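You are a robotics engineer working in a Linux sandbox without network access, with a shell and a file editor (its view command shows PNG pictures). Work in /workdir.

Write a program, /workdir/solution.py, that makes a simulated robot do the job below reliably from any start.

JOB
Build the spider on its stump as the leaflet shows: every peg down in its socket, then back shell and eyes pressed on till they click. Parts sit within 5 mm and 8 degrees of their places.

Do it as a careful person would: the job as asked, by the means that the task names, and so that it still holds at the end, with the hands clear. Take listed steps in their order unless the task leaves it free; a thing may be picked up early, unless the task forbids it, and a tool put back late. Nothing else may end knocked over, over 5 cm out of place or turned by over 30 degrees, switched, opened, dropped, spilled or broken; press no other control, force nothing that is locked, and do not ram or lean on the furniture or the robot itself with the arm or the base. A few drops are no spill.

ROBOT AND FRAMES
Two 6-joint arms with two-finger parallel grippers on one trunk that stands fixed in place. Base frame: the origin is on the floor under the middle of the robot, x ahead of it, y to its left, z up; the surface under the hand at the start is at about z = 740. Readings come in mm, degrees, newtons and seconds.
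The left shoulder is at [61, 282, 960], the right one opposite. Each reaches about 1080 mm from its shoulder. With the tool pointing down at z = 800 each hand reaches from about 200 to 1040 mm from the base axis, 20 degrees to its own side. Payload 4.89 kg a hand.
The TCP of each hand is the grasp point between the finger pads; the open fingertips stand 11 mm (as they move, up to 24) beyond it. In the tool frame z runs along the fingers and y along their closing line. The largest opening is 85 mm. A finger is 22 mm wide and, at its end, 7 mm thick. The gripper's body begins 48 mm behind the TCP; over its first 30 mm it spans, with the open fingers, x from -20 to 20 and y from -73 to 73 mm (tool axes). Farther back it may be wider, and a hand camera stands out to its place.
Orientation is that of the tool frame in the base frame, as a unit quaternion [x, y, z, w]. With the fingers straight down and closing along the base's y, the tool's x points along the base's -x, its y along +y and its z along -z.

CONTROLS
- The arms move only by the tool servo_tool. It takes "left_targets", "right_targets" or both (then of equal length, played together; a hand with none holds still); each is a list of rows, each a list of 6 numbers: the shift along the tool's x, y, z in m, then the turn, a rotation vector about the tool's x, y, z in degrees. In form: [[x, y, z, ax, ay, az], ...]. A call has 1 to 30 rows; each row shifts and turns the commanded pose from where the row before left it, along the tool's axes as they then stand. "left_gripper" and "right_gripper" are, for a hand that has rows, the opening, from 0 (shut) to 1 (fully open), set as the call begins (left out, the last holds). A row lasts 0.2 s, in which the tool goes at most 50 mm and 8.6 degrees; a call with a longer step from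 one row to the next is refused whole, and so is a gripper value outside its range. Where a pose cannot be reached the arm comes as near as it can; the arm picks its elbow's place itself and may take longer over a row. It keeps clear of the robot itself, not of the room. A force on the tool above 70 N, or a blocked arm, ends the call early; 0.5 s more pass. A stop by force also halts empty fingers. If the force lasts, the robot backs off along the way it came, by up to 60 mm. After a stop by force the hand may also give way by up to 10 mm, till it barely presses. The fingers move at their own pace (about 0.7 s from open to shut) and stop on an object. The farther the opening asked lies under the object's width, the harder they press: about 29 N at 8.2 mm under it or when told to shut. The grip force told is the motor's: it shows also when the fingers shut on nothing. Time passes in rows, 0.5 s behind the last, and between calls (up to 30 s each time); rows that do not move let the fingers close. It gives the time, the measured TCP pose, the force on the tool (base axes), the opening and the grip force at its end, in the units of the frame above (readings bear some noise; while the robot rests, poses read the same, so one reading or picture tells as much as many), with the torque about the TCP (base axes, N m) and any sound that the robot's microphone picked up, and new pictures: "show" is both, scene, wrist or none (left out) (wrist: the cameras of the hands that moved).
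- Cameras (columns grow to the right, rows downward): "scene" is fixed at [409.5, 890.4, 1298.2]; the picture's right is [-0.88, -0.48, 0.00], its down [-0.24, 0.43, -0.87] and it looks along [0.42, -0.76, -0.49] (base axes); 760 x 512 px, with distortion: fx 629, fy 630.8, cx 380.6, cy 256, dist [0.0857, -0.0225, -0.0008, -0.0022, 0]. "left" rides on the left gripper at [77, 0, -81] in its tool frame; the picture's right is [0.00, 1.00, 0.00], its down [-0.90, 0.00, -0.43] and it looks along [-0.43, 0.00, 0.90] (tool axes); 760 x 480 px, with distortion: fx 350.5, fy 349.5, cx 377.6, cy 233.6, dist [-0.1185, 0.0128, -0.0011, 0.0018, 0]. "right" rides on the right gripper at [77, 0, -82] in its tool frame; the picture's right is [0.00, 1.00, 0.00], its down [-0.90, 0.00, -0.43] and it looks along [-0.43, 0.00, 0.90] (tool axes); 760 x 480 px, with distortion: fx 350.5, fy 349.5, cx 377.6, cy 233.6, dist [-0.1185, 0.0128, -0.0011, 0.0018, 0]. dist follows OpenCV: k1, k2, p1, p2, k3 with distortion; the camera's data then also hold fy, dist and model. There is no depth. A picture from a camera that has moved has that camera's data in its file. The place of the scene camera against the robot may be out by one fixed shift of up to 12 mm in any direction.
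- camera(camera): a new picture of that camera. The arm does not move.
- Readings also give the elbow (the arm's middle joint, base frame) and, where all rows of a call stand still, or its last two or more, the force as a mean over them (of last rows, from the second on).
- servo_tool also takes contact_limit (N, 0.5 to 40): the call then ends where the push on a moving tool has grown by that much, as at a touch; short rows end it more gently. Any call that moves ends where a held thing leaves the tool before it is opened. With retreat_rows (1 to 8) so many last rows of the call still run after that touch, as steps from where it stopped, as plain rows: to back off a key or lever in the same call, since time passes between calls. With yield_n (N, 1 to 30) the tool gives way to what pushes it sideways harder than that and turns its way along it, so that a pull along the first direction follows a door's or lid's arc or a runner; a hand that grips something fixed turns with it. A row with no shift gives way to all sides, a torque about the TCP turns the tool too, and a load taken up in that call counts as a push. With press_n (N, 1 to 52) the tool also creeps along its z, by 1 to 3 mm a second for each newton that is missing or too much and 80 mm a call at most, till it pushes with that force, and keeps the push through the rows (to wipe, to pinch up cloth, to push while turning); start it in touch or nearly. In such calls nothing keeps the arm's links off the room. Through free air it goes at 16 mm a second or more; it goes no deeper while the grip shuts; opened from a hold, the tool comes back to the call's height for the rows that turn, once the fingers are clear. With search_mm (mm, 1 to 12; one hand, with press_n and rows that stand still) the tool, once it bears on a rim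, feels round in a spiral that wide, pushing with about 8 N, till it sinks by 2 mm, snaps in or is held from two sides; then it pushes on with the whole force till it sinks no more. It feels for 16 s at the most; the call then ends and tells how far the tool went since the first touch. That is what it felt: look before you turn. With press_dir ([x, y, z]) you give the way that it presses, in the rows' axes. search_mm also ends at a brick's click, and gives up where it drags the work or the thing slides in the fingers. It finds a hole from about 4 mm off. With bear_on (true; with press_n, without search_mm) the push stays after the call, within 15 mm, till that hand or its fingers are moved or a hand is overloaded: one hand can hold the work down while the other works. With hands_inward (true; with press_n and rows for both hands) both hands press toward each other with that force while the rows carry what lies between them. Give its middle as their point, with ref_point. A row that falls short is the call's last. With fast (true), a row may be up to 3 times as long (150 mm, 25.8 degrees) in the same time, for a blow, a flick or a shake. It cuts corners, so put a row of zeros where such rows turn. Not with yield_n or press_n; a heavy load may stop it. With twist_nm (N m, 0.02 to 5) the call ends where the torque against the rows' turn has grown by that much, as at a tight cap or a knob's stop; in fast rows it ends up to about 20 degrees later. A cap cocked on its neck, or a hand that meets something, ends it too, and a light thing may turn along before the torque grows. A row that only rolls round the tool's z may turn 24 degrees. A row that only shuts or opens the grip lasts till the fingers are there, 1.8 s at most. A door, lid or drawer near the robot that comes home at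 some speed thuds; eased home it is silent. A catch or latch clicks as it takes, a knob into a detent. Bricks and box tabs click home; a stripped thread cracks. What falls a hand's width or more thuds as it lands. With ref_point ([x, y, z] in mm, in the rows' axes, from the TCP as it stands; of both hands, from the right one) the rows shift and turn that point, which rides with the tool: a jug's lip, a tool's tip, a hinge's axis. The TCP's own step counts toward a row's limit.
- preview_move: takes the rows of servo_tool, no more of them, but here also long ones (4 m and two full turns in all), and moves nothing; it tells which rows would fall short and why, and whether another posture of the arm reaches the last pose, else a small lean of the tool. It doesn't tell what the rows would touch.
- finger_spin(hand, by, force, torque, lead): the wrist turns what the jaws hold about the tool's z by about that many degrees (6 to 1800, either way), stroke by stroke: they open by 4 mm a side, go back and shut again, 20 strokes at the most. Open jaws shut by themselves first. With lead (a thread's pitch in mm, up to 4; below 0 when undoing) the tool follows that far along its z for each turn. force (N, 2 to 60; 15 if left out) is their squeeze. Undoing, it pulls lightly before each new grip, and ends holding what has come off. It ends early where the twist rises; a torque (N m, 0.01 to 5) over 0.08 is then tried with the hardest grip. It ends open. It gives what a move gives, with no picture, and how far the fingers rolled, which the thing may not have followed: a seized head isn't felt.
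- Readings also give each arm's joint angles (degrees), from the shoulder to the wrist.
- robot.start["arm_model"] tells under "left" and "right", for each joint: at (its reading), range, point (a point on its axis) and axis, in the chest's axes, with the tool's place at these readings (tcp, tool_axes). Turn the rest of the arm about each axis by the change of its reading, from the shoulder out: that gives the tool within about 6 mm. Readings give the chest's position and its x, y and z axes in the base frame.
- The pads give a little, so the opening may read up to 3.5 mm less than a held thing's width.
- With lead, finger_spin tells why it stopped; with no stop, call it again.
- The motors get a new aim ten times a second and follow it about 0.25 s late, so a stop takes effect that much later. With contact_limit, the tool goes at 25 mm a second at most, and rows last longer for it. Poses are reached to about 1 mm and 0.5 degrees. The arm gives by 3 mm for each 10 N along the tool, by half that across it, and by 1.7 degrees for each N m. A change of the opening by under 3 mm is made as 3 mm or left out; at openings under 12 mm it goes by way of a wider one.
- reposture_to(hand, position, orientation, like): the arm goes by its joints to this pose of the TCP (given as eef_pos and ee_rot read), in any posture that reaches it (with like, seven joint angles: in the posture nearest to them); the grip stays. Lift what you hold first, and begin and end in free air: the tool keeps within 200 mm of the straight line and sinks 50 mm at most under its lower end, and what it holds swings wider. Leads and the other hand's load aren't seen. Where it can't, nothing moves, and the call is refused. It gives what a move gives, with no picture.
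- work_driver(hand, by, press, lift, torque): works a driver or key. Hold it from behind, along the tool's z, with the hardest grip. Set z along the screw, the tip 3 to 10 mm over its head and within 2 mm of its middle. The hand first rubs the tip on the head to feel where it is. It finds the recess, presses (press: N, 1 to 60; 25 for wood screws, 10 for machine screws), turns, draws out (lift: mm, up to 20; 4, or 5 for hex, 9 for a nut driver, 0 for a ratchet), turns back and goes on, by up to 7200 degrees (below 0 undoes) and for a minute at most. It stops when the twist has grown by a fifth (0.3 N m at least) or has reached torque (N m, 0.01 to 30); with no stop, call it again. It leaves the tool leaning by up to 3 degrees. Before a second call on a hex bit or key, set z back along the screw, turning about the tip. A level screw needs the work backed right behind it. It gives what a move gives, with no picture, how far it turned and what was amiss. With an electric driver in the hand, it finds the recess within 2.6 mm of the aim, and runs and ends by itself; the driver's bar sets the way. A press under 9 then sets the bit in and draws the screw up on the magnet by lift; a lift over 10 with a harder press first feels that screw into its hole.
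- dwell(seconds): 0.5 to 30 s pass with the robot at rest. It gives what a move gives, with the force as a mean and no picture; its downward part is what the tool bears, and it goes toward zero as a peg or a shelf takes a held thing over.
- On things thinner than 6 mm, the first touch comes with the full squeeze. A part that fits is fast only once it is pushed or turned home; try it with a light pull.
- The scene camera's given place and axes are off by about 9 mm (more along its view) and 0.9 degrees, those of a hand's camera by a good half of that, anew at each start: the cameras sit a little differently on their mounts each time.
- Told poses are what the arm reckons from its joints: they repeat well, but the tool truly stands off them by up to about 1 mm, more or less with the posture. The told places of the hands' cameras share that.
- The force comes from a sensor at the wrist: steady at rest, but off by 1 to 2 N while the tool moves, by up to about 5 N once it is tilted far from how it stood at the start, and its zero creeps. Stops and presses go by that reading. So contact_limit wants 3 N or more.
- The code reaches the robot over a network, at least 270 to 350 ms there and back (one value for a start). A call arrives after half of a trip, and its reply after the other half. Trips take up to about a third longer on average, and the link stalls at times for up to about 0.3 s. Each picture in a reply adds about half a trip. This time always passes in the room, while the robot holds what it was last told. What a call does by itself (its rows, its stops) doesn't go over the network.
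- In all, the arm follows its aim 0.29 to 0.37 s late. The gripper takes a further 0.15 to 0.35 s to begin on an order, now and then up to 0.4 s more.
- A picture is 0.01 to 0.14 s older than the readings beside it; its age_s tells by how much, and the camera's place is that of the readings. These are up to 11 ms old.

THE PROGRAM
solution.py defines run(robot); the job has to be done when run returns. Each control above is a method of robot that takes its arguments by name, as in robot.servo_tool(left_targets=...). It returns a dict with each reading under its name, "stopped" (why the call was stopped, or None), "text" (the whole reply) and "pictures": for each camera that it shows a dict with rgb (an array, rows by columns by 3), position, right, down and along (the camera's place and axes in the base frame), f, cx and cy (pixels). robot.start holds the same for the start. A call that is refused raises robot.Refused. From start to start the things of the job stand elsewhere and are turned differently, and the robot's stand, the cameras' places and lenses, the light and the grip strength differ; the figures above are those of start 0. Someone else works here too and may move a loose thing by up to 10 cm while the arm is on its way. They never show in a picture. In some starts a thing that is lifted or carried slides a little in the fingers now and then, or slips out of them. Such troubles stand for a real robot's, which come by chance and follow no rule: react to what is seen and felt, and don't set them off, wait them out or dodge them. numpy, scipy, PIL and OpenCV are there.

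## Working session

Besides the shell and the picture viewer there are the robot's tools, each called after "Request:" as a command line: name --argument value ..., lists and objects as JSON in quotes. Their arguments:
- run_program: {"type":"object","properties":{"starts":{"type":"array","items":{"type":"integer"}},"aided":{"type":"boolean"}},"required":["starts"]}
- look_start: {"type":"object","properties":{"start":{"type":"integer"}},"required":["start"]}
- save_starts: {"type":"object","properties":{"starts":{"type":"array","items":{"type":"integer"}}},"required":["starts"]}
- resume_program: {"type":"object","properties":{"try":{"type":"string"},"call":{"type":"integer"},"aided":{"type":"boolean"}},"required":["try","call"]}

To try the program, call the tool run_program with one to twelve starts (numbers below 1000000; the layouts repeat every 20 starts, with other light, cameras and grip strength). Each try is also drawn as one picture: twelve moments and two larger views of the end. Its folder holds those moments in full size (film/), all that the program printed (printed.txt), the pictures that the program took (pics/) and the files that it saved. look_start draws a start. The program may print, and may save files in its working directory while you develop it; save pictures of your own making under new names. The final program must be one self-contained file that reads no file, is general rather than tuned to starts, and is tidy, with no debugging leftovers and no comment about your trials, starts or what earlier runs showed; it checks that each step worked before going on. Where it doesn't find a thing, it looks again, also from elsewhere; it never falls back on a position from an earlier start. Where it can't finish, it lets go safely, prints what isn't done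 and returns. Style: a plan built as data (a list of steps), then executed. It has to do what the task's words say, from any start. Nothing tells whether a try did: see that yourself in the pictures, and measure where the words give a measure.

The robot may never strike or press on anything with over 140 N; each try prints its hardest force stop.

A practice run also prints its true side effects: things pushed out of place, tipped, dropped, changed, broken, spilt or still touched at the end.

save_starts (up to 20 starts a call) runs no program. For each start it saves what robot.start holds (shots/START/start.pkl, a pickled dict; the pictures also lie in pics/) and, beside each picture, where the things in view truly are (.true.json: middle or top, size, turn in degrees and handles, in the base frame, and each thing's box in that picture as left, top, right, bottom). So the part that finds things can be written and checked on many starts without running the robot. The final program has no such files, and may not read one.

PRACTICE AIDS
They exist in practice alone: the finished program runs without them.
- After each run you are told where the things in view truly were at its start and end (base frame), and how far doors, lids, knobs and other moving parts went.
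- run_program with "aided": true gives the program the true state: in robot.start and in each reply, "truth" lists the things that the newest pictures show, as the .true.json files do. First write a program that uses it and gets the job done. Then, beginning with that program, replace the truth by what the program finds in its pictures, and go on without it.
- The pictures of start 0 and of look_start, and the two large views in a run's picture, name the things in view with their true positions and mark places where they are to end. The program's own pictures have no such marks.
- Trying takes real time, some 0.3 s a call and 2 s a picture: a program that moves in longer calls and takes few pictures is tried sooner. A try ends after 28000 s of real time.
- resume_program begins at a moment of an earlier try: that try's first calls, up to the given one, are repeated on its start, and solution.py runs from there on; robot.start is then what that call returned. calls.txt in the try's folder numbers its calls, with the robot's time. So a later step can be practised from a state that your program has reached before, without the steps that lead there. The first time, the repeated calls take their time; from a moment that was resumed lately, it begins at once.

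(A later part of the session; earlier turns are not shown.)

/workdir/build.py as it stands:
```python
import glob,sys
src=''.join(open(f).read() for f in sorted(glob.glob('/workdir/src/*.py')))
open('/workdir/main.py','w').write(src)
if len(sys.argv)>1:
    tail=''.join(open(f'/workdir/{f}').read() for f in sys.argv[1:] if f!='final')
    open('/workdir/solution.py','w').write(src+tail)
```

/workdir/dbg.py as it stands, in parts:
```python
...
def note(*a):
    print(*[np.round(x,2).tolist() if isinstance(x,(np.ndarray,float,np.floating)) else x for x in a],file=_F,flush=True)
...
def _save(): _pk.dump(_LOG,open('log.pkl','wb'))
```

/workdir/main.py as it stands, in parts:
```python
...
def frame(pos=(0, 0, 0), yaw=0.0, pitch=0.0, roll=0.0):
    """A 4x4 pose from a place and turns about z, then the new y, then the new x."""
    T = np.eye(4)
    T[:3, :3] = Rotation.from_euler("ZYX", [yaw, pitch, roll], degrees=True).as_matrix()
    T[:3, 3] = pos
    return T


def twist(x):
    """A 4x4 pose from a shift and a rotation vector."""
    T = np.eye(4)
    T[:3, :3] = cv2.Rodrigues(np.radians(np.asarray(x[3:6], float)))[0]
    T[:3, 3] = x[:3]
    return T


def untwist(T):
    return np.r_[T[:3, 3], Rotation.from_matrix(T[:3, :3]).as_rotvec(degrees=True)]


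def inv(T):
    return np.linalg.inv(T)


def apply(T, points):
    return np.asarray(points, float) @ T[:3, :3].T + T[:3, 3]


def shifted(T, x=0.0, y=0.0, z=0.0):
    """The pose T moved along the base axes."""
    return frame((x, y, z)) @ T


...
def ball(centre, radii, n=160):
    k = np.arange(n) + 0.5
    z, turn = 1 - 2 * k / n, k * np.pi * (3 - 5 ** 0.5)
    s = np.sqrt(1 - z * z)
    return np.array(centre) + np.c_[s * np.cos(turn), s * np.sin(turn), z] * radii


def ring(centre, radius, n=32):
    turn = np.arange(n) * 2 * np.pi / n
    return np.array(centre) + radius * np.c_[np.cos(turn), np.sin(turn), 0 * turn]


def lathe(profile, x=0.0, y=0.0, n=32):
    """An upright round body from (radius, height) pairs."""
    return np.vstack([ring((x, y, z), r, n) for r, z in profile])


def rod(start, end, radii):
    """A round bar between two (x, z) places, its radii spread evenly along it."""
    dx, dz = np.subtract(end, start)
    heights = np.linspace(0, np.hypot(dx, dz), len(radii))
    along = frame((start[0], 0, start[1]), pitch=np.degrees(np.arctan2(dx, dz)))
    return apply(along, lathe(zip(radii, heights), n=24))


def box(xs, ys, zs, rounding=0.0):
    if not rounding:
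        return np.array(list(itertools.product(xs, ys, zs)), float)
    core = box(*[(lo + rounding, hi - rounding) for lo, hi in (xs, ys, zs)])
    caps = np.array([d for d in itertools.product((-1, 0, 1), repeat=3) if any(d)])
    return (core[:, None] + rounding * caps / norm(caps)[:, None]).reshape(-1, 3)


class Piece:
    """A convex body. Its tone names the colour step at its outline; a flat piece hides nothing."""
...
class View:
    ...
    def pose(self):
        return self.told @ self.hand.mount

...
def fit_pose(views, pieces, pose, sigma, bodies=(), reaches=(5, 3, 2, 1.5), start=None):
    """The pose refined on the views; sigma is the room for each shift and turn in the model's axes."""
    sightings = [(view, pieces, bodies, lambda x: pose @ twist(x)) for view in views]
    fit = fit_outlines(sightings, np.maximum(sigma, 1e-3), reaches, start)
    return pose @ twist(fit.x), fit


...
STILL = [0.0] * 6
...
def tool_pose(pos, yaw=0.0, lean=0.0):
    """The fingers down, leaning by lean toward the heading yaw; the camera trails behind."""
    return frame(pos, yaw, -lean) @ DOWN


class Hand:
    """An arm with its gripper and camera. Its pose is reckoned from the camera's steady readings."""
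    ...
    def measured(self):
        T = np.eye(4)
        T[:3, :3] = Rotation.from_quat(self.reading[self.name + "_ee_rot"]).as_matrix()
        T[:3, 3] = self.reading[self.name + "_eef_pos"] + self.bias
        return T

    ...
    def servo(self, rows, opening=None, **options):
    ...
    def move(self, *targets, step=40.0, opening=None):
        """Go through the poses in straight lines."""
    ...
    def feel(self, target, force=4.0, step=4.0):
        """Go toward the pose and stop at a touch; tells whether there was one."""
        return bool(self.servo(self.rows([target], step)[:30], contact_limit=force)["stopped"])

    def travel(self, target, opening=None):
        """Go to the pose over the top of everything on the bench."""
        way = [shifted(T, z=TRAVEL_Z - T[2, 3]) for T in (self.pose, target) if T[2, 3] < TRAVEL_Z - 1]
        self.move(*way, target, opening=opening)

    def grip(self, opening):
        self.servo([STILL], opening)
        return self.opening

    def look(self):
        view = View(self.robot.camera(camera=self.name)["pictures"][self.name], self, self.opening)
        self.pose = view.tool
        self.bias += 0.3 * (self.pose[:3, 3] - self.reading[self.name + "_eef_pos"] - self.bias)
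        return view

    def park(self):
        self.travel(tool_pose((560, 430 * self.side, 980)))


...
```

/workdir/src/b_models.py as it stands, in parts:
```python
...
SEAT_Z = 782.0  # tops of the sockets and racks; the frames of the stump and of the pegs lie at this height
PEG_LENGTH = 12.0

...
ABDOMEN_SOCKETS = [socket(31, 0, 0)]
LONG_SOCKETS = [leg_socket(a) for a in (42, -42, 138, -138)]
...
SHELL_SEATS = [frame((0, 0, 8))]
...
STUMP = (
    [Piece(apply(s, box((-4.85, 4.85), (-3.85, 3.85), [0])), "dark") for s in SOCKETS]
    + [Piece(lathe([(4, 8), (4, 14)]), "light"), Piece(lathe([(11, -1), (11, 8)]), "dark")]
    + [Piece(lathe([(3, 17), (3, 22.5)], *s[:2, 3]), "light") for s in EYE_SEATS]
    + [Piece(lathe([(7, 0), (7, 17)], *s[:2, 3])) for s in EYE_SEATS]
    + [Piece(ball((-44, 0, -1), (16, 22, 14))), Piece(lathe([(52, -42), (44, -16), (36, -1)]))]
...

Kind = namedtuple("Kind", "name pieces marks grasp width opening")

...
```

View /workdir/tmp/z.jpg

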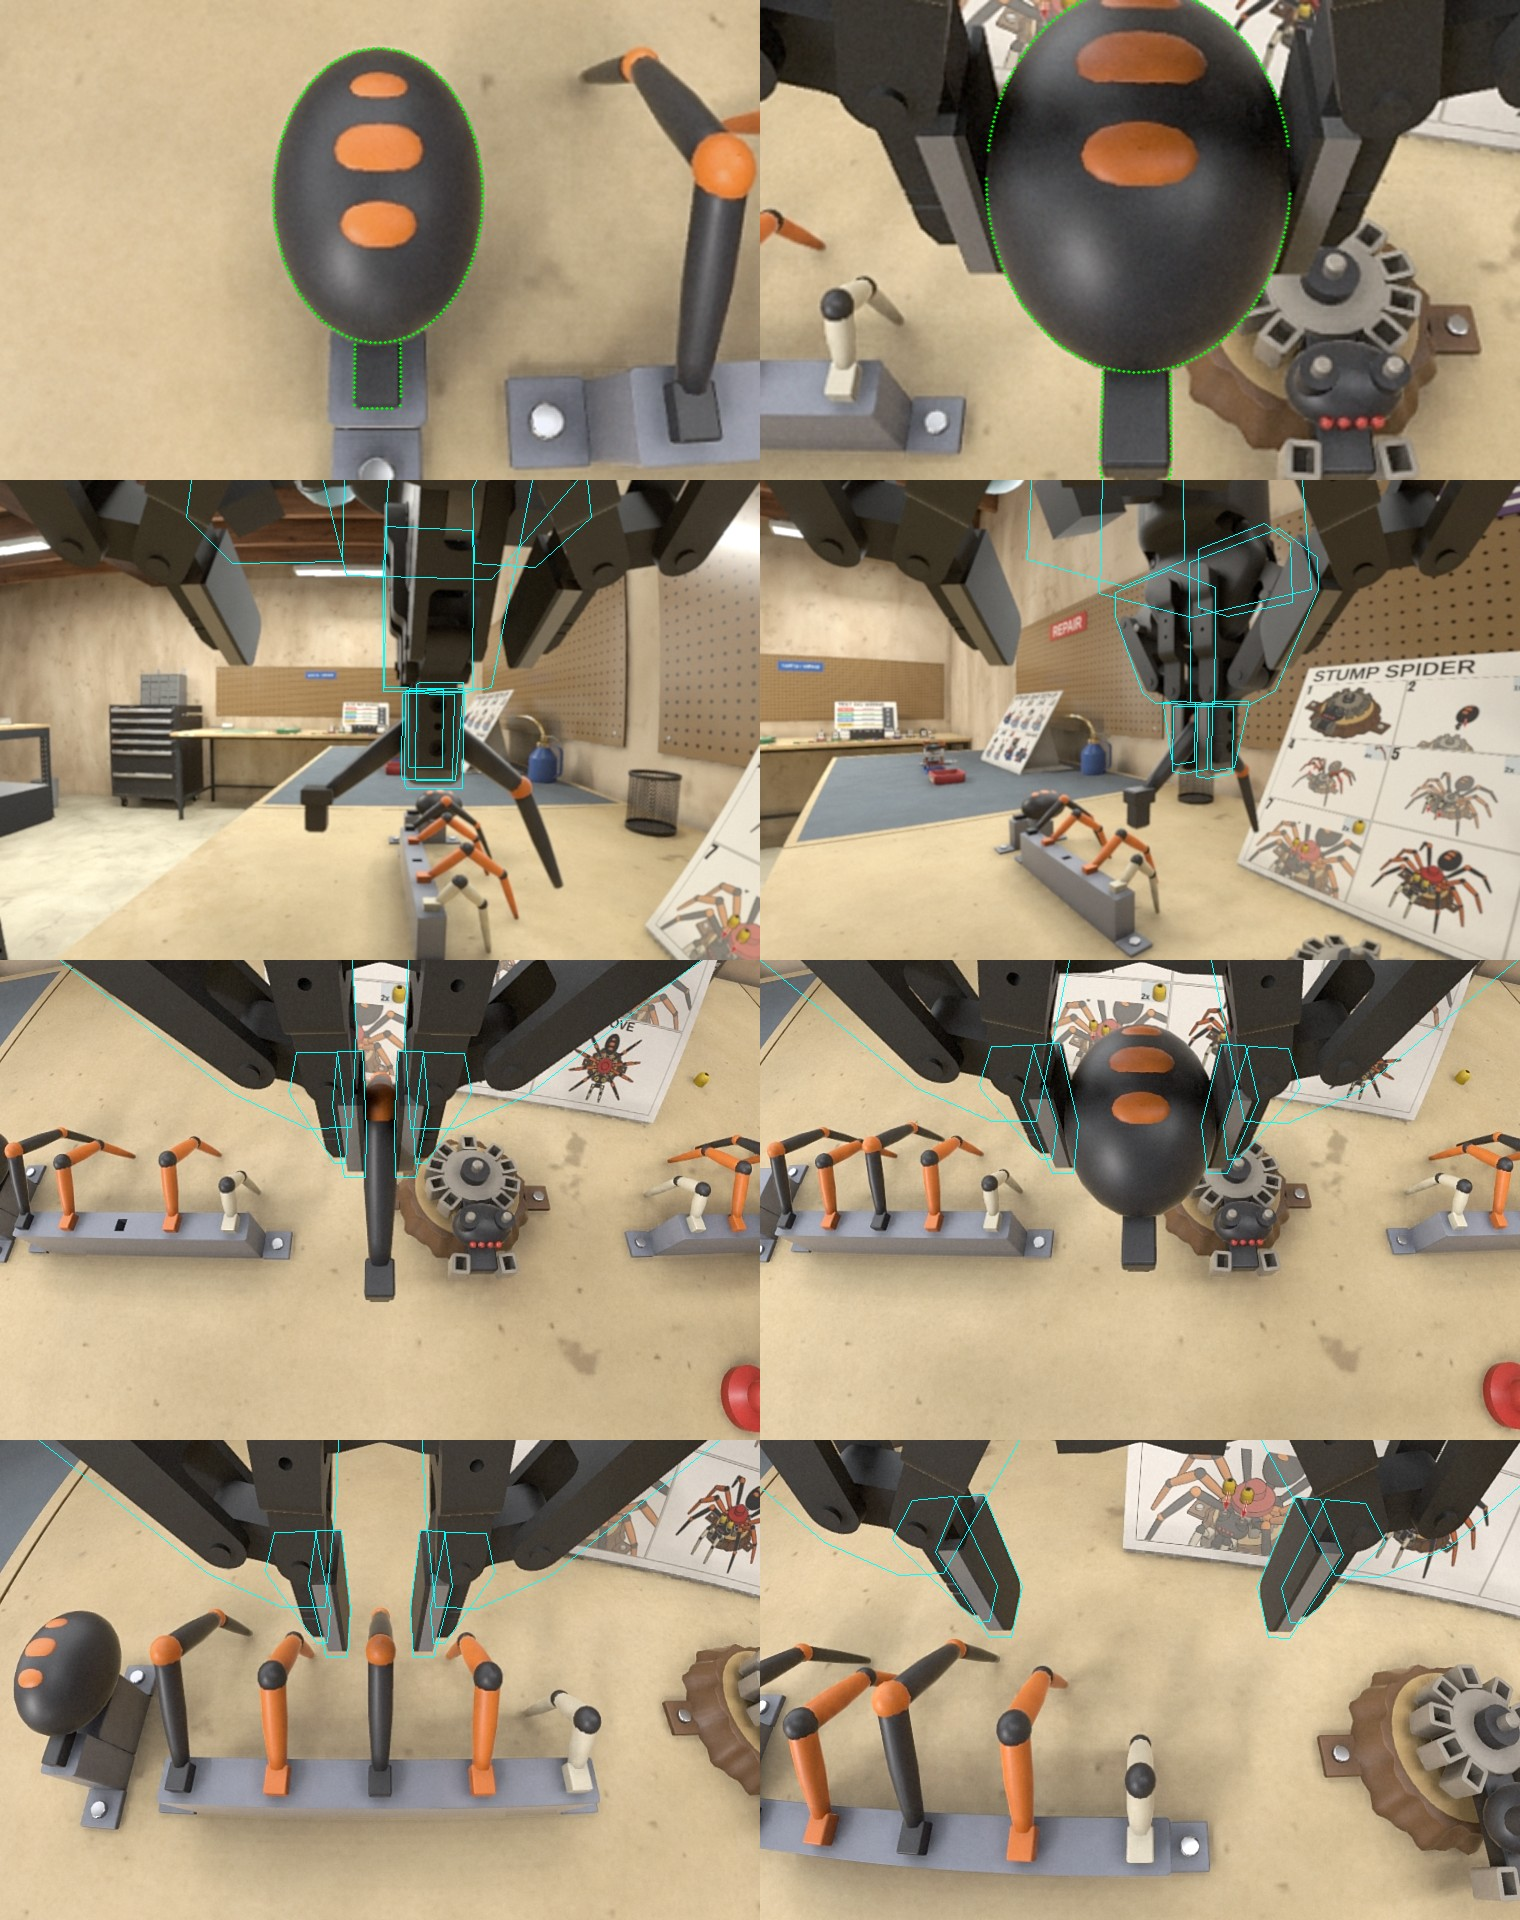

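```bash
cd /workdir && python3 - <<'E'
s=open('src/b_models.py').read()
s=s[:s.index('Kind = namedtuple')]
s=s.replace("PEG_LENGTH = 12.0","PEG_LENGTH = 11.0")
s+='''Kind = namedtuple("Kind", "name pieces marks grasp width opening round")
PEG = box((-4.5, 4.5), (-3.5, 3.5), (-PEG_LENGTH, 0.5), 0.6)


def limb(name, knee, ankle, foot, girth, tone, joint, grasp, width):
    """A leg or feeler in the frame of its peg: x runs out along it, z up."""
    hip = (5.6, 5.0)
    pieces = [
        Piece(box((-6.5, 6.5), (-5, 5), (0, 7), 0.6), tone),
        Piece(PEG, tone),
        Piece(rod(hip, knee, girth * np.array([3.5, 4.85, 5.35, 5.2])), tone),
        Piece(rod(knee, ankle, girth * np.array([5.2, 5.5, 5.1, 3.9])), tone),
        Piece(rod(ankle, foot, girth * np.array([4.0, 3.9, 3.3, 2.05])), tone),
        Piece(ball((knee[0], 0, knee[1]), 6.3 * girth ** 2), joint),
        Piece(ball((ankle[0], 0, ankle[1]), 5.05 * girth ** 2), joint),
    ]

    def line(start, end, y=0.0):
        return np.array([(x, y, z) for x, z in np.linspace(start, end, 5)[1:4]])

    marks = [(joint, box((knee[0] - 2, knee[0] + 2), (-2.5, 2.5), [knee[1] + 3])),
             (tone, np.vstack([line(hip, knee), box((-3, 3), (-2.5, 2.5), [6])])),
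             (tone, np.vstack([line(knee, ankle)[1:], line(ankle, foot)])),
             ("bench", np.vstack([line(knee, ankle, y) for y in (-13, 13)]))]
    return Kind(name, pieces, marks, grasp, width, 24.0, False)


def abdomen():
    centre, radii = np.array([40.6, 0, 14.1]), np.array([34.65, 23.8, 21.65])

    def on_back(points):
        flat = (points - centre)[:, :2] / radii[:2]
        return np.c_[points[:, :2], centre[2] + 0.5 + radii[2] * np.sqrt(1 - (flat ** 2).sum(1))]

    spots = [(25.8, 4.3, 7.3), (42.2, 4.8, 8.4), (58.0, 3.8, 6.0)]
    pieces = [Piece(box((-6.5, 11.5), (-5, 5), (0, 7), 0.6), "dark"), Piece(PEG, "dark"),
              Piece(ball(centre, radii, 700), "dark")]
    pieces += [Piece(on_back(ring((x, 0, 0), np.array([a, b, 0]))), "orange") for x, a, b in spots]
    marks = [("orange", on_back(box([x for x, _, _ in spots], (-3, 3), [0]))),
             ("dark", on_back(box((20, 34, 50, 62), (-14, 14), [0]))),
             ("dark", on_back(box((12, 17, 34, 51), [0], [0])))]
    return Kind("abdomen", pieces, marks, (40.6, 0, 16), 47.4, 62.0, False)


LONG_LEG = limb("long leg", (45.1, 38.3), (86, 7.7), (108, -38.6), 1.0, "dark", "orange", (45, 0, 36), 10.7)
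SHORT_LEG = limb("short leg", (37.6, 30.2), (71.7, 5.9), (89.7, -38.3), 1.0, "orange", "dark", (38, 0, 30), 10.8)
FEELER = limb("feeler", (20.9, 22.2), (39.6, 4.3), (49.4, -38.9), 0.95, "cream", "dark", (21, 0, 28), 10.0)
ABDOMEN = abdomen()
SHELL = Kind(
    "back shell",
    [Piece(lathe([(26, 0), (26, 7.6), (13, 13)], n=64), "red"),
     Piece(lathe([(12.9, 13), (12.9, 23.5), (9.2, 27.5), (5, 29.2), (1, 29.8)], n=48), "red")],
    [("red", lathe([(6, 28), (22, 9)], n=8)), ("not red", ring((0, 0, 4), 34, 10))],
    (0, 0, 37), 25.6, 45.0, True)
EYE = Kind(
    "eye",
    [Piece(lathe([(7.45, 0), (7.45, 10), (5.9, 13.6), (3, 15.5)], n=48), "yellow"),
     Piece(ring((0, 0, 15.95), 2.75), "dark")],
    [("yellow", lathe([(5.5, 11), (4, 4)], n=6)), ("not yellow", ring((0, 0, 7), 15, 8))],
    (0, 0, 26), 14.9, 30.0, True)
'''
open('src/b_models.py','w').write(s)
E
cat > exp2.py <<'E'
def run(robot):
    try: job(robot)
    finally: _save()
def job(robot):
    L,R=Hand(robot,'left'),Hand(robot,'right');Y=76.28
    L.mount=twist([0.21,2.89,-2.37,-0.32,-0.44,-0.07]);S=L.stump=frame((824.47,76.28,781.96),-0.13)
    R.park()
    L.travel(tool_pose((800,200,900)))
    def dev(): return untwist(inv(L.pose)@L.measured())
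    def step(tag,rows,**o):
        a=L.measured();c=L.pose.copy();L.servo(rows,**o);note(tag,'cmd',untwist(inv(c)@L.pose)[:3],'went',untwist(inv(a)@L.measured()),'dev',dev(),L.reading['time_s'])
    r=lambda x=0,y=0,z=0:[x/1e3,y/1e3,z/1e3,0,0,0]
    for i in range(3): step('still',[STILL])
    for d in(.2,.3,.5,.8,1.2,2,4,10):
        for s in(1,1,-1,-1): step('x',[r(s*d),STILL])
    for d in(3,8):
        for s in(1,1,-1,-1): step('z',[r(z=s*d/2)]*2,contact_limit=5)
    for s in(1,-1,1,-1): step('zpress',[r(z=s*2)]*2,yield_n=2)
    def pick(K,src):
        P=frame((779.9,Y+src,782.1),pitch=.9) if K is not ABDOMEN else frame((789.3,Y+src,782.1))
        T=tool_pose(apply(P,K.grasp));L.travel(shifted(T,z=40),K.opening);v=L.look();P,f=fit_pose([v],K.pieces,P,(2,2,.3,.5,.3,1));note('rack',untwist(P),f.support)
        L.move(tool_pose(apply(P,K.grasp)),step=15);L.grip(0);G=inv(L.measured())@P;L.move(shifted(L.pose,z=16),step=5);return G
    def hover(K,G,goal):
        v=L.look();P,f=fit_pose([v],K.pieces,v.tool@G,(1.5,.7,.7,1,.7,1));G2=inv(v.tool)@P
        S2,g=fit_pose([v],STUMP,S,(1.5,1.5,.3,.05,.05,.5),[(K.pieces,P)],(3,2,1.5))
        note('held',untwist(inv(G)@G2),f.support,'stump',untwist(inv(S)@S2),g.support,'at',untwist(inv(S2@goal)@P));return G2,S2
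    for K,src,goal in((LONG_LEG,270,LONG_SOCKETS[0]),(ABDOMEN,430,ABDOMEN_SOCKETS[0] @ frame((-1,0,0))@frame((1,0,0))),):
        if K is ABDOMEN: goal=LONG_SOCKETS[2]
        G=pick(K,src);L.travel(shifted(S@goal@inv(G),z=19));G,S2=hover(K,G,goal)
        for off,mode in(((0,0),'feel'),((.6,0),'feel'),((0,.6),'feel'),((-1,0),'feel'),((0,-1),'feel'),((1.2,0),'yield'),((0,1.2),'yield'),((2,0),'search'),((0,2),'search'),((-2,-1.5),'search')):
            at=S2@goal@frame((*off,0))
            L.move(shifted(at@inv(G),z=14),step=5);a=untwist(inv(S2@goal)@L.measured()@G)
            if mode=='feel': L.feel(shifted(at@inv(G),z=-1.5),3)
            elif mode=='yield': L.servo([STILL]*4,press_n=4,yield_n=1)
            else: L.feel(shifted(at@inv(G),z=-1.5),3);note('  touch',untwist(inv(S2@goal)@L.measured()@G));L.servo([STILL]*2,press_n=5,search_mm=4)
            note(K.name,off,mode,'from',a,'to',untwist(inv(S2@goal)@L.measured()@G),L.force,L.reading['time_s'])
            L.pose=L.measured();L.move(shifted(L.pose,z=19-(L.pose@G)[2,3]+782),step=5);G,S2=hover(K,G,goal)
        L.travel(shifted(frame((779.9 if K is LONG_LEG else 789.3,Y+src,782.1))@inv(G),z=15));L.feel(shifted(L.pose,z=-16),3);L.grip(K.opening);L.move(shifted(L.pose,z=60))
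    K=SHELL;P=frame((644,-152,740));T=tool_pose(apply(P,K.grasp))
    L.travel(shifted(T,z=45),K.opening);v=L.look();P,f=fit_pose([v],K.pieces,P,(3,3,.5,.1,.1,.01));note('shell',untwist(P),f.support)
    L.feel(tool_pose(apply(P,K.grasp)));L.grip(0);G=inv(L.measured())@P;goal=SHELL_SEATS[0]
    L.travel(shifted(S@goal@inv(G),z=14));G,S2=hover(K,G,goal)
    L.feel(shifted(S2@goal@inv(G),z=-2),5);note('touch',untwist(inv(S2@goal)@L.measured()@G),L.force)
    for n in(10,15,20,25,30,35):
        r=L.servo([STILL]*3,press_n=n);note('press',n,untwist(inv(S2@goal)@L.measured()@G),L.force)
        if 'snap' in r['text'] or 'click' in r['text']: break
    hover(K,G,goal);L.grip(K.opening);L.pose=L.measured();L.move(shifted(L.pose,z=50));v=L.look();P,f=fit_pose([v],K.pieces,S@goal,(3,3,3,3,3,.01));note('seated',untwist(inv(S@goal)@P),f.support)
    L.park()
E
python3 build.py dbg.py exp2.py
```

```text
(no output)
```

Request:
run_program --starts '[7]' --aided true

```text
start 7: the program crashed; ended at 331 s after 170 calls; force stops 0; side effects: none; picture: runs/008_start7/film.png
truly, at the start (base frame, mm): long spider leg middle [832.0, 346.0, 783.0], turned 0.0 degrees; long spider leg middle [832.0, 436.0, 783.0], turned 0.0 degrees; long spider leg middle [832.0, -194.0, 783.0], turned 0.0 degrees; long spider leg middle [832.0, -284.0, 783.0], turned 0.0 degrees; short spider leg middle [823.0, 301.0, 779.0], turned 0.0 degrees; short spider leg middle [823.0, 391.0, 779.0], turned 0.0 degrees; short spider leg middle [823.0, -149.0, 779.0], turned 0.0 degrees; short spider leg middle [823.0, -239.0, 779.0], turned 0.0 degrees; spider feeler middle [803.0, 256.0, 775.0], turned 0.0 degrees; spider feeler middle [803.0, -104.0, 775.0], turned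 0.0 degrees; spider abdomen middle [824.0, 506.0, 794.0], turned 0.0 degrees; back shell middle [644.0, -152.0, 755.0], turned -36.0 degrees; spider eye middle [770.0, -410.0, 748.0], turned -171.0 degrees; spider eye middle [993.0, -254.0, 748.0], turned -142.0 degrees
truly, at the end (base frame, mm): long spider leg middle [829.0, 347.0, 789.0], turned 1.0 degrees; long spider leg middle [832.0, 436.0, 783.0], turned 0.0 degrees; long spider leg middle [832.0, -194.0, 783.0], turned 0.0 degrees; long spider leg middle [832.0, -284.0, 783.0], turned 0.0 degrees; short spider leg middle [823.0, 301.0, 779.0], turned 0.0 degrees; short spider leg middle [823.0, 391.0, 779.0], turned 0.0 degrees; short spider leg middle [823.0, -149.0, 779.0], turned 0.0 degrees; short spider leg middle [823.0, -239.0, 779.0], turned 0.0 degrees; spider feeler middle [803.0, 256.0, 775.0], turned 0.0 degrees; spider feeler middle [803.0, -104.0, 775.0], turned 0.0 degrees; spider abdomen middle [818.0, 512.0, 796.0], turned -5.0 degrees; back shell middle [825.0, 76.0, 804.0], turned -36.0 degrees; spider eye middle [770.0, -410.0, 748.0], turned -171.0 degrees; spider eye middle [993.0, -254.0, 748.0], turned -142.0 degrees; spider leaflet middle [1044.0, 46.0, 873.0], turned -99.0 degrees; shipping label middle [765.0, -758.0, 815.0], turned -90.0 degrees
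Traceback (most recent call last):
  File "solution.py", line 648, in run
    try: job(robot)
         ~~~^^^^^^^
  File "solution.py", line 693, in job
    hover(K,G,goal);L.grip(K.opening);L.pose=L.measured();L.move(shifted(L.pose,z=50));v=L.look();P,f=fit_pose([v],K.pieces,S@goal,(3,3,3,3,3,.01));note('seated',untwist(inv(S@goal)@P),f.support)
                                                          ~~~~~~^^^^^^^^^^^^^^^^^^^^^^
  File "solution.py", line 571, in move
    raise Failure(f"the {self.name} arm fell short of its goal")
<run_path>.Failure: the left arm fell short of its goal
```

```bash
cd /workdir && cut -c1-260 runs/008_start7/dev.txt | grep -v '^look'
```

```text
still cmd [0.0, 0.0, 0.0] went [0.2, 0.0, -0.4, 0.0, -0.11, 0.0] dev [-0.27, 0.09, -0.37, 0.0, 0.0, -0.0] 5.6
still cmd [0.0, 0.0, 0.0] went [0.0, 0.0, 0.1, 0.0, 0.0, 0.0] dev [-0.27, 0.09, -0.27, 0.0, 0.0, -0.0] 6.8
still cmd [0.0, 0.0, 0.0] went [-0.1, 0.0, 0.0, 0.0, 0.0, 0.0] dev [-0.37, 0.09, -0.27, 0.0, 0.0, -0.0] 7.9
x cmd [0.2, 0.0, 0.0] went [0.1, 0.0, 0.0, 0.0, 0.0, 0.0] dev [-0.47, 0.09, -0.27, 0.0, 0.0, -0.0] 9.2
x cmd [0.2, 0.0, 0.0] went [0.0, 0.0, 0.0, 0.0, 0.0, 0.0] dev [-0.67, 0.09, -0.27, 0.0, 0.0, -0.0] 10.6
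x cmd [-0.2, 0.0, 0.0] went [0.0, 0.0, 0.0, 0.0, 0.0, 0.0] dev [-0.47, 0.09, -0.27, 0.0, 0.0, -0.0] 11.9
x cmd [-0.2, 0.0, 0.0] went [0.0, 0.0, 0.0, 0.0, 0.0, 0.0] dev [-0.27, 0.09, -0.27, 0.0, 0.0, -0.0] 13.2
x cmd [0.3, 0.0, 0.0] went [0.0, 0.0, 0.0, 0.0, 0.0, 0.0] dev [-0.57, 0.09, -0.27, 0.0, 0.0, -0.0] 14.6
x cmd [0.3, 0.0, 0.0] went [0.0, 0.0, 0.0, 0.0, 0.0, 0.0] dev [-0.87, 0.09, -0.27, 0.0, 0.0, -0.0] 15.9
x cmd [-0.3, 0.0, 0.0] went [0.0, 0.0, 0.0, 0.0, 0.0, 0.0] dev [-0.57, 0.09, -0.27, 0.0, 0.0, -0.0] 17.3
x cmd [-0.3, 0.0, 0.0] went [0.0, 0.0, 0.0, 0.0, 0.0, 0.0] dev [-0.27, 0.09, -0.27, 0.0, 0.0, -0.0] 18.6
x cmd [0.5, 0.0, 0.0] went [0.0, 0.0, 0.0, 0.0, 0.0, 0.0] dev [-0.77, 0.09, -0.27, 0.0, 0.0, -0.0] 20.0
x cmd [0.5, 0.0, 0.0] went [1.0, 0.5, -0.1, 0.0, 0.0, 0.0] dev [-0.27, 0.59, -0.37, 0.0, 0.0, -0.0] 21.3
x cmd [-0.5, 0.0, 0.0] went [0.0, 0.0, 0.1, 0.0, 0.0, 0.0] dev [0.23, 0.59, -0.27, 0.0, 0.0, -0.0] 22.7
x cmd [-0.5, 0.0, 0.0] went [-0.9, -0.4, -0.1, 0.0, 0.0, 0.0] dev [-0.17, 0.19, -0.37, 0.0, 0.0, -0.0] 24.0
x cmd [0.8, 0.0, 0.0] went [0.8, 0.5, 0.1, 0.0, 0.0, 0.0] dev [-0.17, 0.69, -0.27, 0.0, 0.0, -0.0] 25.4
x cmd [0.8, 0.0, 0.0] went [0.6, -1.0, 0.0, 0.0, 0.0, 0.0] dev [-0.37, -0.31, -0.27, 0.0, 0.0, -0.0] 26.7
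x cmd [-0.8, 0.0, 0.0] went [0.0, 0.0, 0.1, 0.0, 0.0, 0.0] dev [0.43, -0.31, -0.17, 0.0, 0.0, -0.0] 28.1
x cmd [-0.8, 0.0, 0.0] went [-1.4, 0.7, -0.1, 0.0, 0.0, 0.0] dev [-0.17, 0.39, -0.27, 0.0, 0.0, -0.0] 29.4
x cmd [1.2, 0.0, 0.0] went [1.2, -0.4, -0.1, 0.0, 0.0, 0.0] dev [-0.17, -0.01, -0.37, 0.0, 0.0, -0.0] 30.8
x cmd [1.2, 0.0, 0.0] went [1.0, 0.3, 0.0, 0.0, 0.0, 0.0] dev [-0.37, 0.29, -0.37, 0.0, 0.0, -0.0] 32.1
x cmd [-1.2, 0.0, 0.0] went [-0.9, -0.5, 0.2, 0.0, 0.0, 0.0] dev [-0.07, -0.21, -0.17, 0.0, 0.0, -0.0] 33.5
x cmd [-1.2, 0.0, 0.0] went [-1.3, 0.6, 0.0, 0.0, 0.0, 0.0] dev [-0.17, 0.39, -0.17, 0.0, 0.0, -0.0] 34.8
x cmd [2.0, 0.0, 0.0] went [2.5, 0.0, -0.3, 0.0, 0.0, 0.0] dev [0.33, 0.39, -0.47, 0.0, 0.0, -0.0] 36.2
x cmd [2.0, 0.0, 0.0] went [1.4, -0.4, 0.0, 0.0, 0.0, 0.0] dev [-0.27, -0.01, -0.47, 0.0, 0.0, -0.0] 37.5
x cmd [-2.0, 0.0, 0.0] went [-1.6, 0.4, 0.4, 0.0, 0.0, 0.0] dev [0.13, 0.39, -0.07, 0.0, 0.0, -0.0] 38.9
x cmd [-2.0, 0.0, 0.0] went [-2.1, 0.0, -0.1, 0.0, 0.0, 0.0] dev [0.03, 0.39, -0.17, 0.0, 0.0, -0.0] 40.2
x cmd [4.0, 0.0, 0.0] went [3.8, -0.4, -0.3, 0.0, 0.0, 0.0] dev [-0.17, -0.01, -0.47, 0.0, 0.0, -0.0] 41.6
x cmd [4.0, 0.0, 0.0] went [3.8, -0.1, 0.5, 0.0, 0.0, 0.0] dev [-0.37, -0.11, 0.03, 0.0, 0.0, -0.0] 42.9
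x cmd [-4.0, 0.0, 0.0] went [-3.3, 0.4, -0.2, 0.0, 0.0, 0.0] dev [0.33, 0.29, -0.17, 0.0, 0.0, -0.0] 44.2
x cmd [-4.0, 0.0, 0.0] went [-3.9, 0.5, 0.1, 0.0, 0.0, 0.0] dev [0.43, 0.79, -0.07, 0.0, 0.0, -0.0] 45.6
x cmd [10.0, 0.0, 0.0] went [9.7, -0.7, -0.2, 0.0, 0.0, 0.0] dev [0.13, 0.09, -0.27, 0.0, 0.0, -0.0] 47.0
x cmd [10.0, 0.0, 0.0] went [9.7, -0.5, 0.0, 0.0, 0.0, 0.0] dev [-0.17, -0.41, -0.27, 0.0, 0.0, -0.0] 48.3
x cmd [-10.0, 0.0, 0.0] went [-9.7, 0.7, -0.1, 0.0, 0.11, 0.0] dev [0.13, 0.29, -0.37, 0.0, 0.11, -0.0] 49.7
x cmd [-10.0, 0.0, 0.0] went [-9.8, -0.3, 0.78, 0.0, 0.0, 0.0] dev [0.33, -0.01, 0.43, 0.0, 0.11, -0.0] 51.0
z cmd [0.0, 0.0, 3.0] went [-0.0, -0.3, 2.0, 0.0, -0.11, 0.0] dev [0.33, -0.31, -0.57, 0.0, 0.0, -0.0] 52.4
z cmd [0.0, 0.0, 3.0] went [-0.2, 0.2, 3.5, 0.0, 0.11, 0.0] dev [0.13, -0.11, -0.07, 0.0, 0.11, -0.0] 53.7
z cmd [0.0, 0.0, -3.0] went [0.01, 0.1, -3.7, 0.0, -0.11, 0.0] dev [0.13, -0.01, -0.77, 0.0, 0.0, -0.0] 55.0
z cmd [0.0, 0.0, -3.0] went [-0.1, -0.3, -2.6, 0.0, 0.0, 0.0] dev [0.03, -0.31, -0.37, 0.0, 0.0, -0.0] 56.4
z cmd [0.0, 0.0, 8.0] went [0.1, 0.3, 7.9, 0.0, 0.11, 0.0] dev [0.13, -0.01, -0.47, 0.0, 0.11, -0.0] 57.8
z cmd [0.0, 0.0, 8.0] went [-0.12, -0.2, 8.2, 0.0, -0.11, 0.0] dev [0.03, -0.21, -0.27, 0.0, 0.0, -0.0] 59.1
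z cmd [0.0, 0.0, -8.0] went [0.1, 0.1, -8.0, 0.0, 0.11, 0.0] dev [0.13, -0.11, -0.27, 0.0, 0.11, -0.0] 60.4
z cmd [0.0, 0.0, -8.0] went [-0.28, 0.2, -7.6, 0.0, -0.11, 0.0] dev [-0.17, 0.09, 0.13, 0.0, 0.0, -0.0] 61.8
zpress cmd [0.0, 0.0, 4.0] went [0.2, -0.1, 3.7, 0.0, 0.11, 0.0] dev [0.03, -0.01, -0.17, 0.0, 0.11, -0.0] 63.1
zpress cmd [0.0, 0.0, -4.0] went [-0.09, 0.1, -3.5, 0.0, -0.11, 0.0] dev [-0.07, 0.09, 0.33, 0.0, 0.0, -0.0] 64.5
zpress cmd [0.0, 0.0, 4.0] went [0.2, 0.0, 3.5, 0.0, 0.11, 0.0] dev [0.13, 0.09, -0.17, 0.0, 0.11, -0.0] 65.8
zpress cmd [0.0, 0.0, -4.0] went [-0.19, 0.0, -3.6, 0.0, -0.11, 0.0] dev [-0.07, 0.09, 0.23, 0.0, 0.0, -0.0] 67.2
rack [779.95, 346.04, 782.14, -0.03, 0.87, -0.06] 0.91
held [1.52, 0.23, 0.11, 0.5, 0.35, -0.41] 0.81 stump [-0.06, 0.03, 0.08, 0.0, 0.0, 0.01] 1.0 at [0.87, -0.23, 20.28, 0.52, 0.56, -0.41]
   ! 82.6 ['stopped in row 3 (left hand): the force on the tool changed by as much as w'] [879.26, 125.65, 830.39] [0.3, 0.2, 0.1] 10.8
long leg (0, 0) feel from [-0.22, -0.45, 14.09, -0.14, -0.06, -0.01] to [-0.1, -0.16, 11.39, -0.14, -0.06, -0.01] [0.3, 0.2, 0.1] 82.6
held [-0.34, 0.07, 0.03, 0.11, 0.54, -0.1] 0.78 stump [-0.05, 0.02, 0.06, 0.0, 0.0, 0.03] 0.99 at [-0.22, -0.18, 19.31, -0.02, 0.46, -0.05]
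   ! 87.5 ['stopped in row 3 (left hand): the force on the tool changed by as much as w'] [880.4, 126.59, 829.22] [1.1, 0.4, -0.2] 10.8
long leg (0.6, 0) feel from [0.81, 0.07, 14.04, 0.17, 0.03, -0.02] to [1.39, -0.14, 9.85, 0.13, -0.08, -0.02] [1.1, 0.4, -0.2] 87.5
held [-0.4, -0.01, -0.15, 0.03, 0.54, 0.08] 0.75 stump [-0.09, 0.05, 0.1, 0.0, 0.0, 0.04] 1.0 at [0.09, -0.06, 18.81, 0.18, 0.54, 0.02]
   ! 92.5 ['stopped in row 3 (left hand): the force on the tool changed by as much as w'] [878.7, 126.42, 829.39] [0.5, -0.1, -0.5] 10.8
long leg (0, 0.6) feel from [0.09, 0.73, 14.17, -0.19, -0.14, -0.06] to [0.05, 0.73, 9.34, -0.08, -0.18, -0.06] [0.5, -0.1, -0.5] 92.5
held [-1.77, -0.1, 0.24, -0.19, -0.3, -0.07] 0.65 stump [0.06, -0.1, 0.02, 0.0, 0.0, 0.05] 1.0 at [-1.69, 0.52, 19.62, -0.3, -0.42, -0.05]
   ! 97.9 ['stopped in row 4 (left hand): the force on the tool changed by as much as w'] [880.87, 127.05, 826.54] [0.1, 0.2, -0.4] 10.8
long leg (-1, 0) feel from [-0.83, 0.14, 14.19, 0.01, 0.27, -0.02] to [-0.19, -0.03, 7.39, 0.01, 0.27, -0.02] [0.1, 0.2, -0.4] 97.9
held [-0.79, 0.12, 0.4, -0.19, -0.45, -0.33] 0.57 stump [-0.06, -0.11, -0.0, 0.0, 0.0, 0.02] 0.98 at [-1.3, 0.21, 19.37, -0.22, -0.23, -0.37]
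   ! 103.5 ['stopped in row 4 (left hand): the force on the tool changed by as much as w'] [881.92, 127.2, 824.2] [0.3, -0.4, 0.4] 10.8
long leg (0, -1) feel from [0.01, -0.96, 14.39, -0.19, -0.18, 0.14] to [0.08, -0.98, 5.4, -0.23, -0.29, 0.14] [0.3, -0.4, 0.4] 103.5
held [-0.1, -0.04, 0.31, -0.06, -0.23, 0.14] 0.62 stump [-0.02, 0.11, 0.04, 0.0, 0.0, 0.02] 0.98 at [-0.32, -0.78, 19.24, -0.26, -0.46, 0.27]
long leg (1.2, 0) yield from [1.16, 0.39, 14.46, 0.1, 0.19, -0.18] to [1.04, 0.1, 7.96, 0.1, 0.19, -0.18] [0.6, 0.3, 0.0] 109.2
held [-0.06, -0.0, 0.29, 0.08, -0.22, 0.02] 0.63 stump [-0.08, -0.12, 0.09, 0.0, 0.0, 0.06] 0.97 at [1.02, 0.24, 19.0, 0.23, 0.01, -0.25]
long leg (0, 1.2) yield from [-0.33, 0.73, 13.88, 0.22, 0.08, 0.27] to [-0.05, 0.74, 7.38, 0.22, 0.08, 0.27] [0.9, -0.3, 0.1] 114.8
held [-0.06, -0.05, 0.21, 0.06, -0.01, 0.15] 0.65 stump [0.12, 0.1, 0.09, 0.0, 0.0, 0.04] 0.98 at [-0.29, 0.62, 18.5, 0.3, 0.01, 0.41]
   ! 120.3 ['stopped in row 4 (left hand): the force on the tool changed by as much as w'] [882.78, 129.81, 824.42] [0.1, 0.1, 0.6] 10.8
  touch [1.56, 0.64, 6.84, -0.16, -0.13, -0.03]
   ! 137.8 ['the left tool went since the first touch: [3.0, 0.2, -0.4]'] [885.88, 129.91, 823.72] [-0.5, 3.4, 4.8] 10.8
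long leg (2, 0) search from [2.29, 0.39, 14.04, -0.16, -0.13, -0.03] to [4.27, -0.2, 5.71, 0.27, -0.66, -1.11] [-0.5, 3.4, 4.8] 137.8
held [0.03, -0.26, 0.16, 0.07, 0.01, 0.26] 0.63 stump [0.06, -0.18, -0.0, 0.0, 0.0, 0.06] 0.99 at [2.99, -1.46, 17.03, 0.31, -0.68, -0.81]
   ! 143.3 ['stopped in row 4 (left hand): the force on the tool changed by as much as w'] [880.23, 130.09, 824.36] [0.4, 0.0, 0.8] 10.8
  touch [-0.08, 2.53, 7.3, 0.03, 0.2, 0.21]
   ! 154.0 ['the left tool went since the first touch: [0.4, -1.7, -6.4]', 'stopped in row 2 (left hand): it sank and bears again, or is held from two sides; the commanded pose is now the measured one'] [880.63, 128.39, 817.66] [-0.3, 0.3, 1.1] 10.8
long leg (0, 2) search from [0.19, 2.44, 14.72, -0.03, 0.35, 0.21] to [-0.46, -0.2, 0.02, 0.24, -0.5, 1.81] [-0.3, 0.3, 1.1] 154.0
held [1.53, 0.26, -0.34, 0.11, 0.72, -0.15] 0.75 stump [0.05, 0.16, 0.14, 0.0, 0.0, 0.01] 1.0 at [1.0, -0.2, 18.78, 0.37, 0.38, 1.8]
   ! 159.8 ['stopped in row 4 (left hand): the force on the tool changed by as much as w'] [880.36, 124.61, 827.12] [0.4, -0.1, -0.7] 10.8
  touch [-1.55, -1.75, 8.57, -0.08, -0.34, 0.11]
   ! 177.7 ['the left tool went since the first touch: [0.0, -0.7, -0.3]'] [880.36, 123.71, 823.32] [-2.0, -0.5, 5.6] 10.8
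long leg (-2, -1.5) search from [-2.09, -2.21, 13.37, -0.08, -0.34, 0.11] to [-2.15, -2.42, 4.77, -0.08, -0.34, 0.11] [-2.0, -0.5, 5.6] 177.7
held [-1.61, 0.01, 0.38, -0.24, -0.57, -0.45] 0.55 stump [-0.07, -0.12, -0.02, 0.0, 0.0, 0.04] 1.0 at [-3.04, -1.79, 17.24, -0.33, -0.74, -0.39]
   ! 185.3 ['stopped in row 5 (left hand): the force on the tool changed by as much as w'] [827.56, 347.36, 824.52] [-0.6, 0.3, 0.6] 10.8
rack [789.51, 506.06, 782.25, -0.04, 0.27, -0.08] 0.72
held [-0.54, -0.42, 0.92, -0.28, 0.46, -0.11] 0.59 stump [-0.06, 0.11, -0.02, 0.0, 0.01, 0.04] 1.0 at [1.65, 1.72, 19.59, 0.02, 0.26, -0.74]
   ! 207.5 ['stopped in row 3 (left hand): the force on the tool changed by as much as w'] [772.11, 123.78, 809.51] [0.5, 0.3, -0.2] 46.8
abdomen (0, 0) feel from [0.05, -0.72, 13.84, 0.2, -0.18, 0.3] to [-0.29, -0.38, 10.94, 0.2, -0.18, 0.15] [0.5, 0.3, -0.2] 207.5
held [-0.17, 0.01, 0.59, 0.04, 0.79, 0.0] 0.62 stump [-0.06, 0.08, 0.11, 0.0, 0.01, 0.04] 0.99 at [-0.25, -0.43, 19.56, 0.18, 0.57, 0.25]
   ! 213.0 ['stopped in row 4 (left hand): the force on the tool changed by as much as w'] [771.67, 123.35, 803.07] [0.8, 0.4, 0.6] 46.8
abdomen (0.6, 0) feel from [0.07, 0.12, 14.19, -0.24, -0.06, 0.3] to [-0.23, 0.12, 4.51, -0.13, -0.02, 0.16] [0.8, 0.4, 0.6] 213.0
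held [-0.19, -0.06, 0.73, -0.14, 0.97, 0.01] 0.63 stump [0.17, 0.05, 0.03, 0.0, 0.01, 0.02] 1.0 at [-0.37, 0.26, 19.19, -0.3, 0.9, 0.26]
   ! 218.2 ['stopped in row 4 (left hand): the force on the tool changed by as much as w'] [771.28, 123.35, 808.5] [0.6, 0.4, 0.2] 46.8
abdomen (0, 0.6) feel from [0.98, 1.05, 14.92, -0.21, 0.48, -0.18] to [0.15, 0.76, 10.53, -0.14, 0.63, -0.18] [0.6, 0.4, 0.2] 218.2
held [-0.26, -0.07, 1.1, -0.12, 1.51, 0.05] 0.63 stump [-0.03, 0.11, 0.1, 0.0, 0.01, 0.04] 0.99 at [0.17, 0.71, 20.02, -0.2, 1.67, -0.18]
   ! 223.6 ['stopped in row 4 (left hand): the force on the tool changed by as much as w'] [772.45, 123.04, 803.5] [0.2, 0.5, 0.7] 46.8
abdomen (-1, 0) feel from [-0.87, 0.4, 14.27, 0.19, 0.34, -0.29] to [-0.88, 0.26, 5.27, 0.19, 0.34, -0.29] [0.2, 0.5, 0.7] 223.6
held [-0.24, -0.02, 0.42, -0.01, 0.45, 0.04] 0.66 stump [-0.15, 0.1, 0.21, 0.0, 0.01, 0.03] 1.0 at [-1.82, -0.04, 18.91, 0.11, 0.73, -0.15]
   ! 228.8 ['stopped in row 3 (left hand): the force on the tool changed by as much as w'] [772.37, 124.59, 809.76] [0.2, -0.1, -1.5] 47.5
abdomen (0, -1) feel from [0.42, -1.36, 13.79, -0.05, -0.27, 0.37] to [0.25, -1.44, 10.99, -0.12, -0.42, 0.36] [0.2, -0.1, -1.5] 228.8
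held [0.54, 0.07, 0.15, -0.42, 1.18, -0.01] 0.53 stump [0.08, -0.07, 0.05, 0.0, 0.01, 0.03] 1.0 at [1.1, -1.11, 19.0, -0.56, 0.83, 0.35]
abdomen (1.2, 0) yield from [1.8, 0.02, 14.11, 0.18, -0.08, -0.39] to [1.6, 0.21, 8.69, 0.2, 0.18, -0.24] [2.0, -1.3, 0.6] 234.0
held [-0.12, 0.06, 0.6, 0.22, 0.85, -0.02] 0.54 stump [0.02, 0.01, 0.2, 0.0, 0.01, 0.05] 0.99 at [2.12, 0.38, 18.03, 0.4, 0.94, -0.29]
abdomen (0, 1.2) yield from [-0.63, 0.86, 14.38, -0.14, 0.2, 0.16] to [0.49, 1.31, 9.08, -0.08, 0.35, 0.27] [0.6, 0.5, 1.8] 239.4
held [-0.14, 0.0, 0.26, 0.06, 0.33, 0.0] 0.54 stump [-0.06, -0.07, 0.2, 0.0, 0.01, 0.05] 0.98 at [0.38, 1.02, 17.93, 0.0, 0.55, 0.22]
   ! 244.7 ['stopped in row 4 (left hand): the force on the tool changed by as much as w'] [771.94, 123.78, 803.93] [1.4, -0.1, 0.9] 47.5
  touch [1.16, -0.08, 4.55, -0.2, -0.39, -0.26]
   ! 262.2 ['the left tool went since the first touch: [-0.8, 2.2, -0.9]'] [770.74, 126.08, 803.23] [-2.0, -4.3, 4.7] 47.5
abdomen (2, 0) search from [1.98, 0.43, 13.93, -0.3, -0.42, -0.38] to [3.29, -0.4, 4.57, 1.5, 0.64, -0.37] [-2.0, -4.3, 4.7] 262.2
held [1.58, -0.4, -0.76, -0.29, 1.32, 0.51] 0.32 stump [0.12, 0.12, 0.18, 0.0, 0.01, 0.05] 1.0 at [5.76, -1.74, 15.45, 0.79, 1.81, 0.14]
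   ! 267.7 ['stopped in row 4 (left hand): the force on the tool changed by as much as w'] [772.24, 120.3, 807.27] [0.2, 0.5, -0.4] 47.5
  touch [0.51, 2.43, 6.51, 0.14, -0.05, 0.13]
   ! 277.6 ['the left tool went since the first touch: [-1.8, 8.2, -8.7]', 'stopped in row 2 (left hand): it sank and bears again, or is held from two sides; the commanded pose is now the measured one'] [770.64, 128.8, 796.67] [0.2, 1.0, 3.2] 47.5
abdomen (0, 2) search from [0.28, 2.33, 13.36, -0.0, 0.01, 0.12] to [7.16, -3.53, -3.58, 0.5, 0.71, 1.4] [0.2, 1.0, 3.2] 277.6
held [1.19, -0.65, -0.47, 0.05, 0.42, 0.73] 0.14 stump [-0.02, 0.25, 0.02, 0.0, 0.02, 0.03] 1.0 at [8.5, -4.1, 18.37, 0.31, 1.1, 2.18]
   ! 284.0 ['stopped in row 4 (left hand): the force on the tool changed by as much as w'] [777.76, 120.9, 804.57] [1.4, 0.6, 0.0] 47.5
  touch [-2.01, -1.84, 3.14, -0.02, -0.21, -0.02]
   ! 289.1 ['the left tool went since the first touch: [0.3, 2.3, -5.9]', 'stopped in row 2 (left hand): it sank and bears again, or is held from two sides; the commanded pose is now the measured one'] [778.26, 124.0, 797.17] [1.3, 0.4, 0.9] 47.5
abdomen (-2, -1.5) search from [-1.93, -1.77, 13.44, -0.02, -0.21, -0.02] to [-0.36, -4.18, -4.15, 0.78, -0.04, -0.07] [1.3, 0.4, 0.9] 289.1
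held [0.14, -0.0, -0.87, 0.16, 1.0, -0.12] 0.16 stump [-0.15, 0.1, 0.24, 0.0, 0.01, 0.02] 0.97 at [0.18, -4.03, 17.94, 0.91, 1.0, -0.21]
shell [642.88, -151.21, 740.24, 0.0, -0.0, 0.0] 0.71
held [0.02, 0.41, 0.39, -0.12, -0.23, 0.01] 0.89 stump [-0.08, -0.04, 0.08, 0.0, 0.0, -0.01] 1.0 at [-1.01, 0.81, 14.07, 0.1, -0.28, 0.13]
   ! 321.7 ['stopped in row 5 (left hand): the force on the tool changed by as much as w'] [823.22, 76.45, 827.96] [0.4, -0.6, 0.4] 25.6
touch [-0.35, 0.24, 1.55, 0.11, -0.35, 0.15] [0.4, -0.6, 0.4]
press 10 [0.03, 0.14, 1.35, 0.11, -0.46, 0.15] [-2.2, 0.2, 10.4]
press 15 [0.15, 0.17, 1.25, -0.0, -0.35, 0.15] [-0.5, 0.6, 13.7]
   ! 326.3 ['heard: snap'] [823.52, 76.65, 826.36] [-2.3, 0.5, 18.2] 25.6
press 20 [-0.12, 0.37, -0.05, -0.0, -0.23, 0.15] [-2.3, 0.5, 18.2]
held [-0.06, 0.08, 0.2, 0.2, -0.02, -0.04] 0.87 stump [0.01, -0.07, 0.02, 0.0, -0.0, -0.01] 0.98 at [-0.05, 0.02, 0.07, 0.1, -0.26, 0.1]
```

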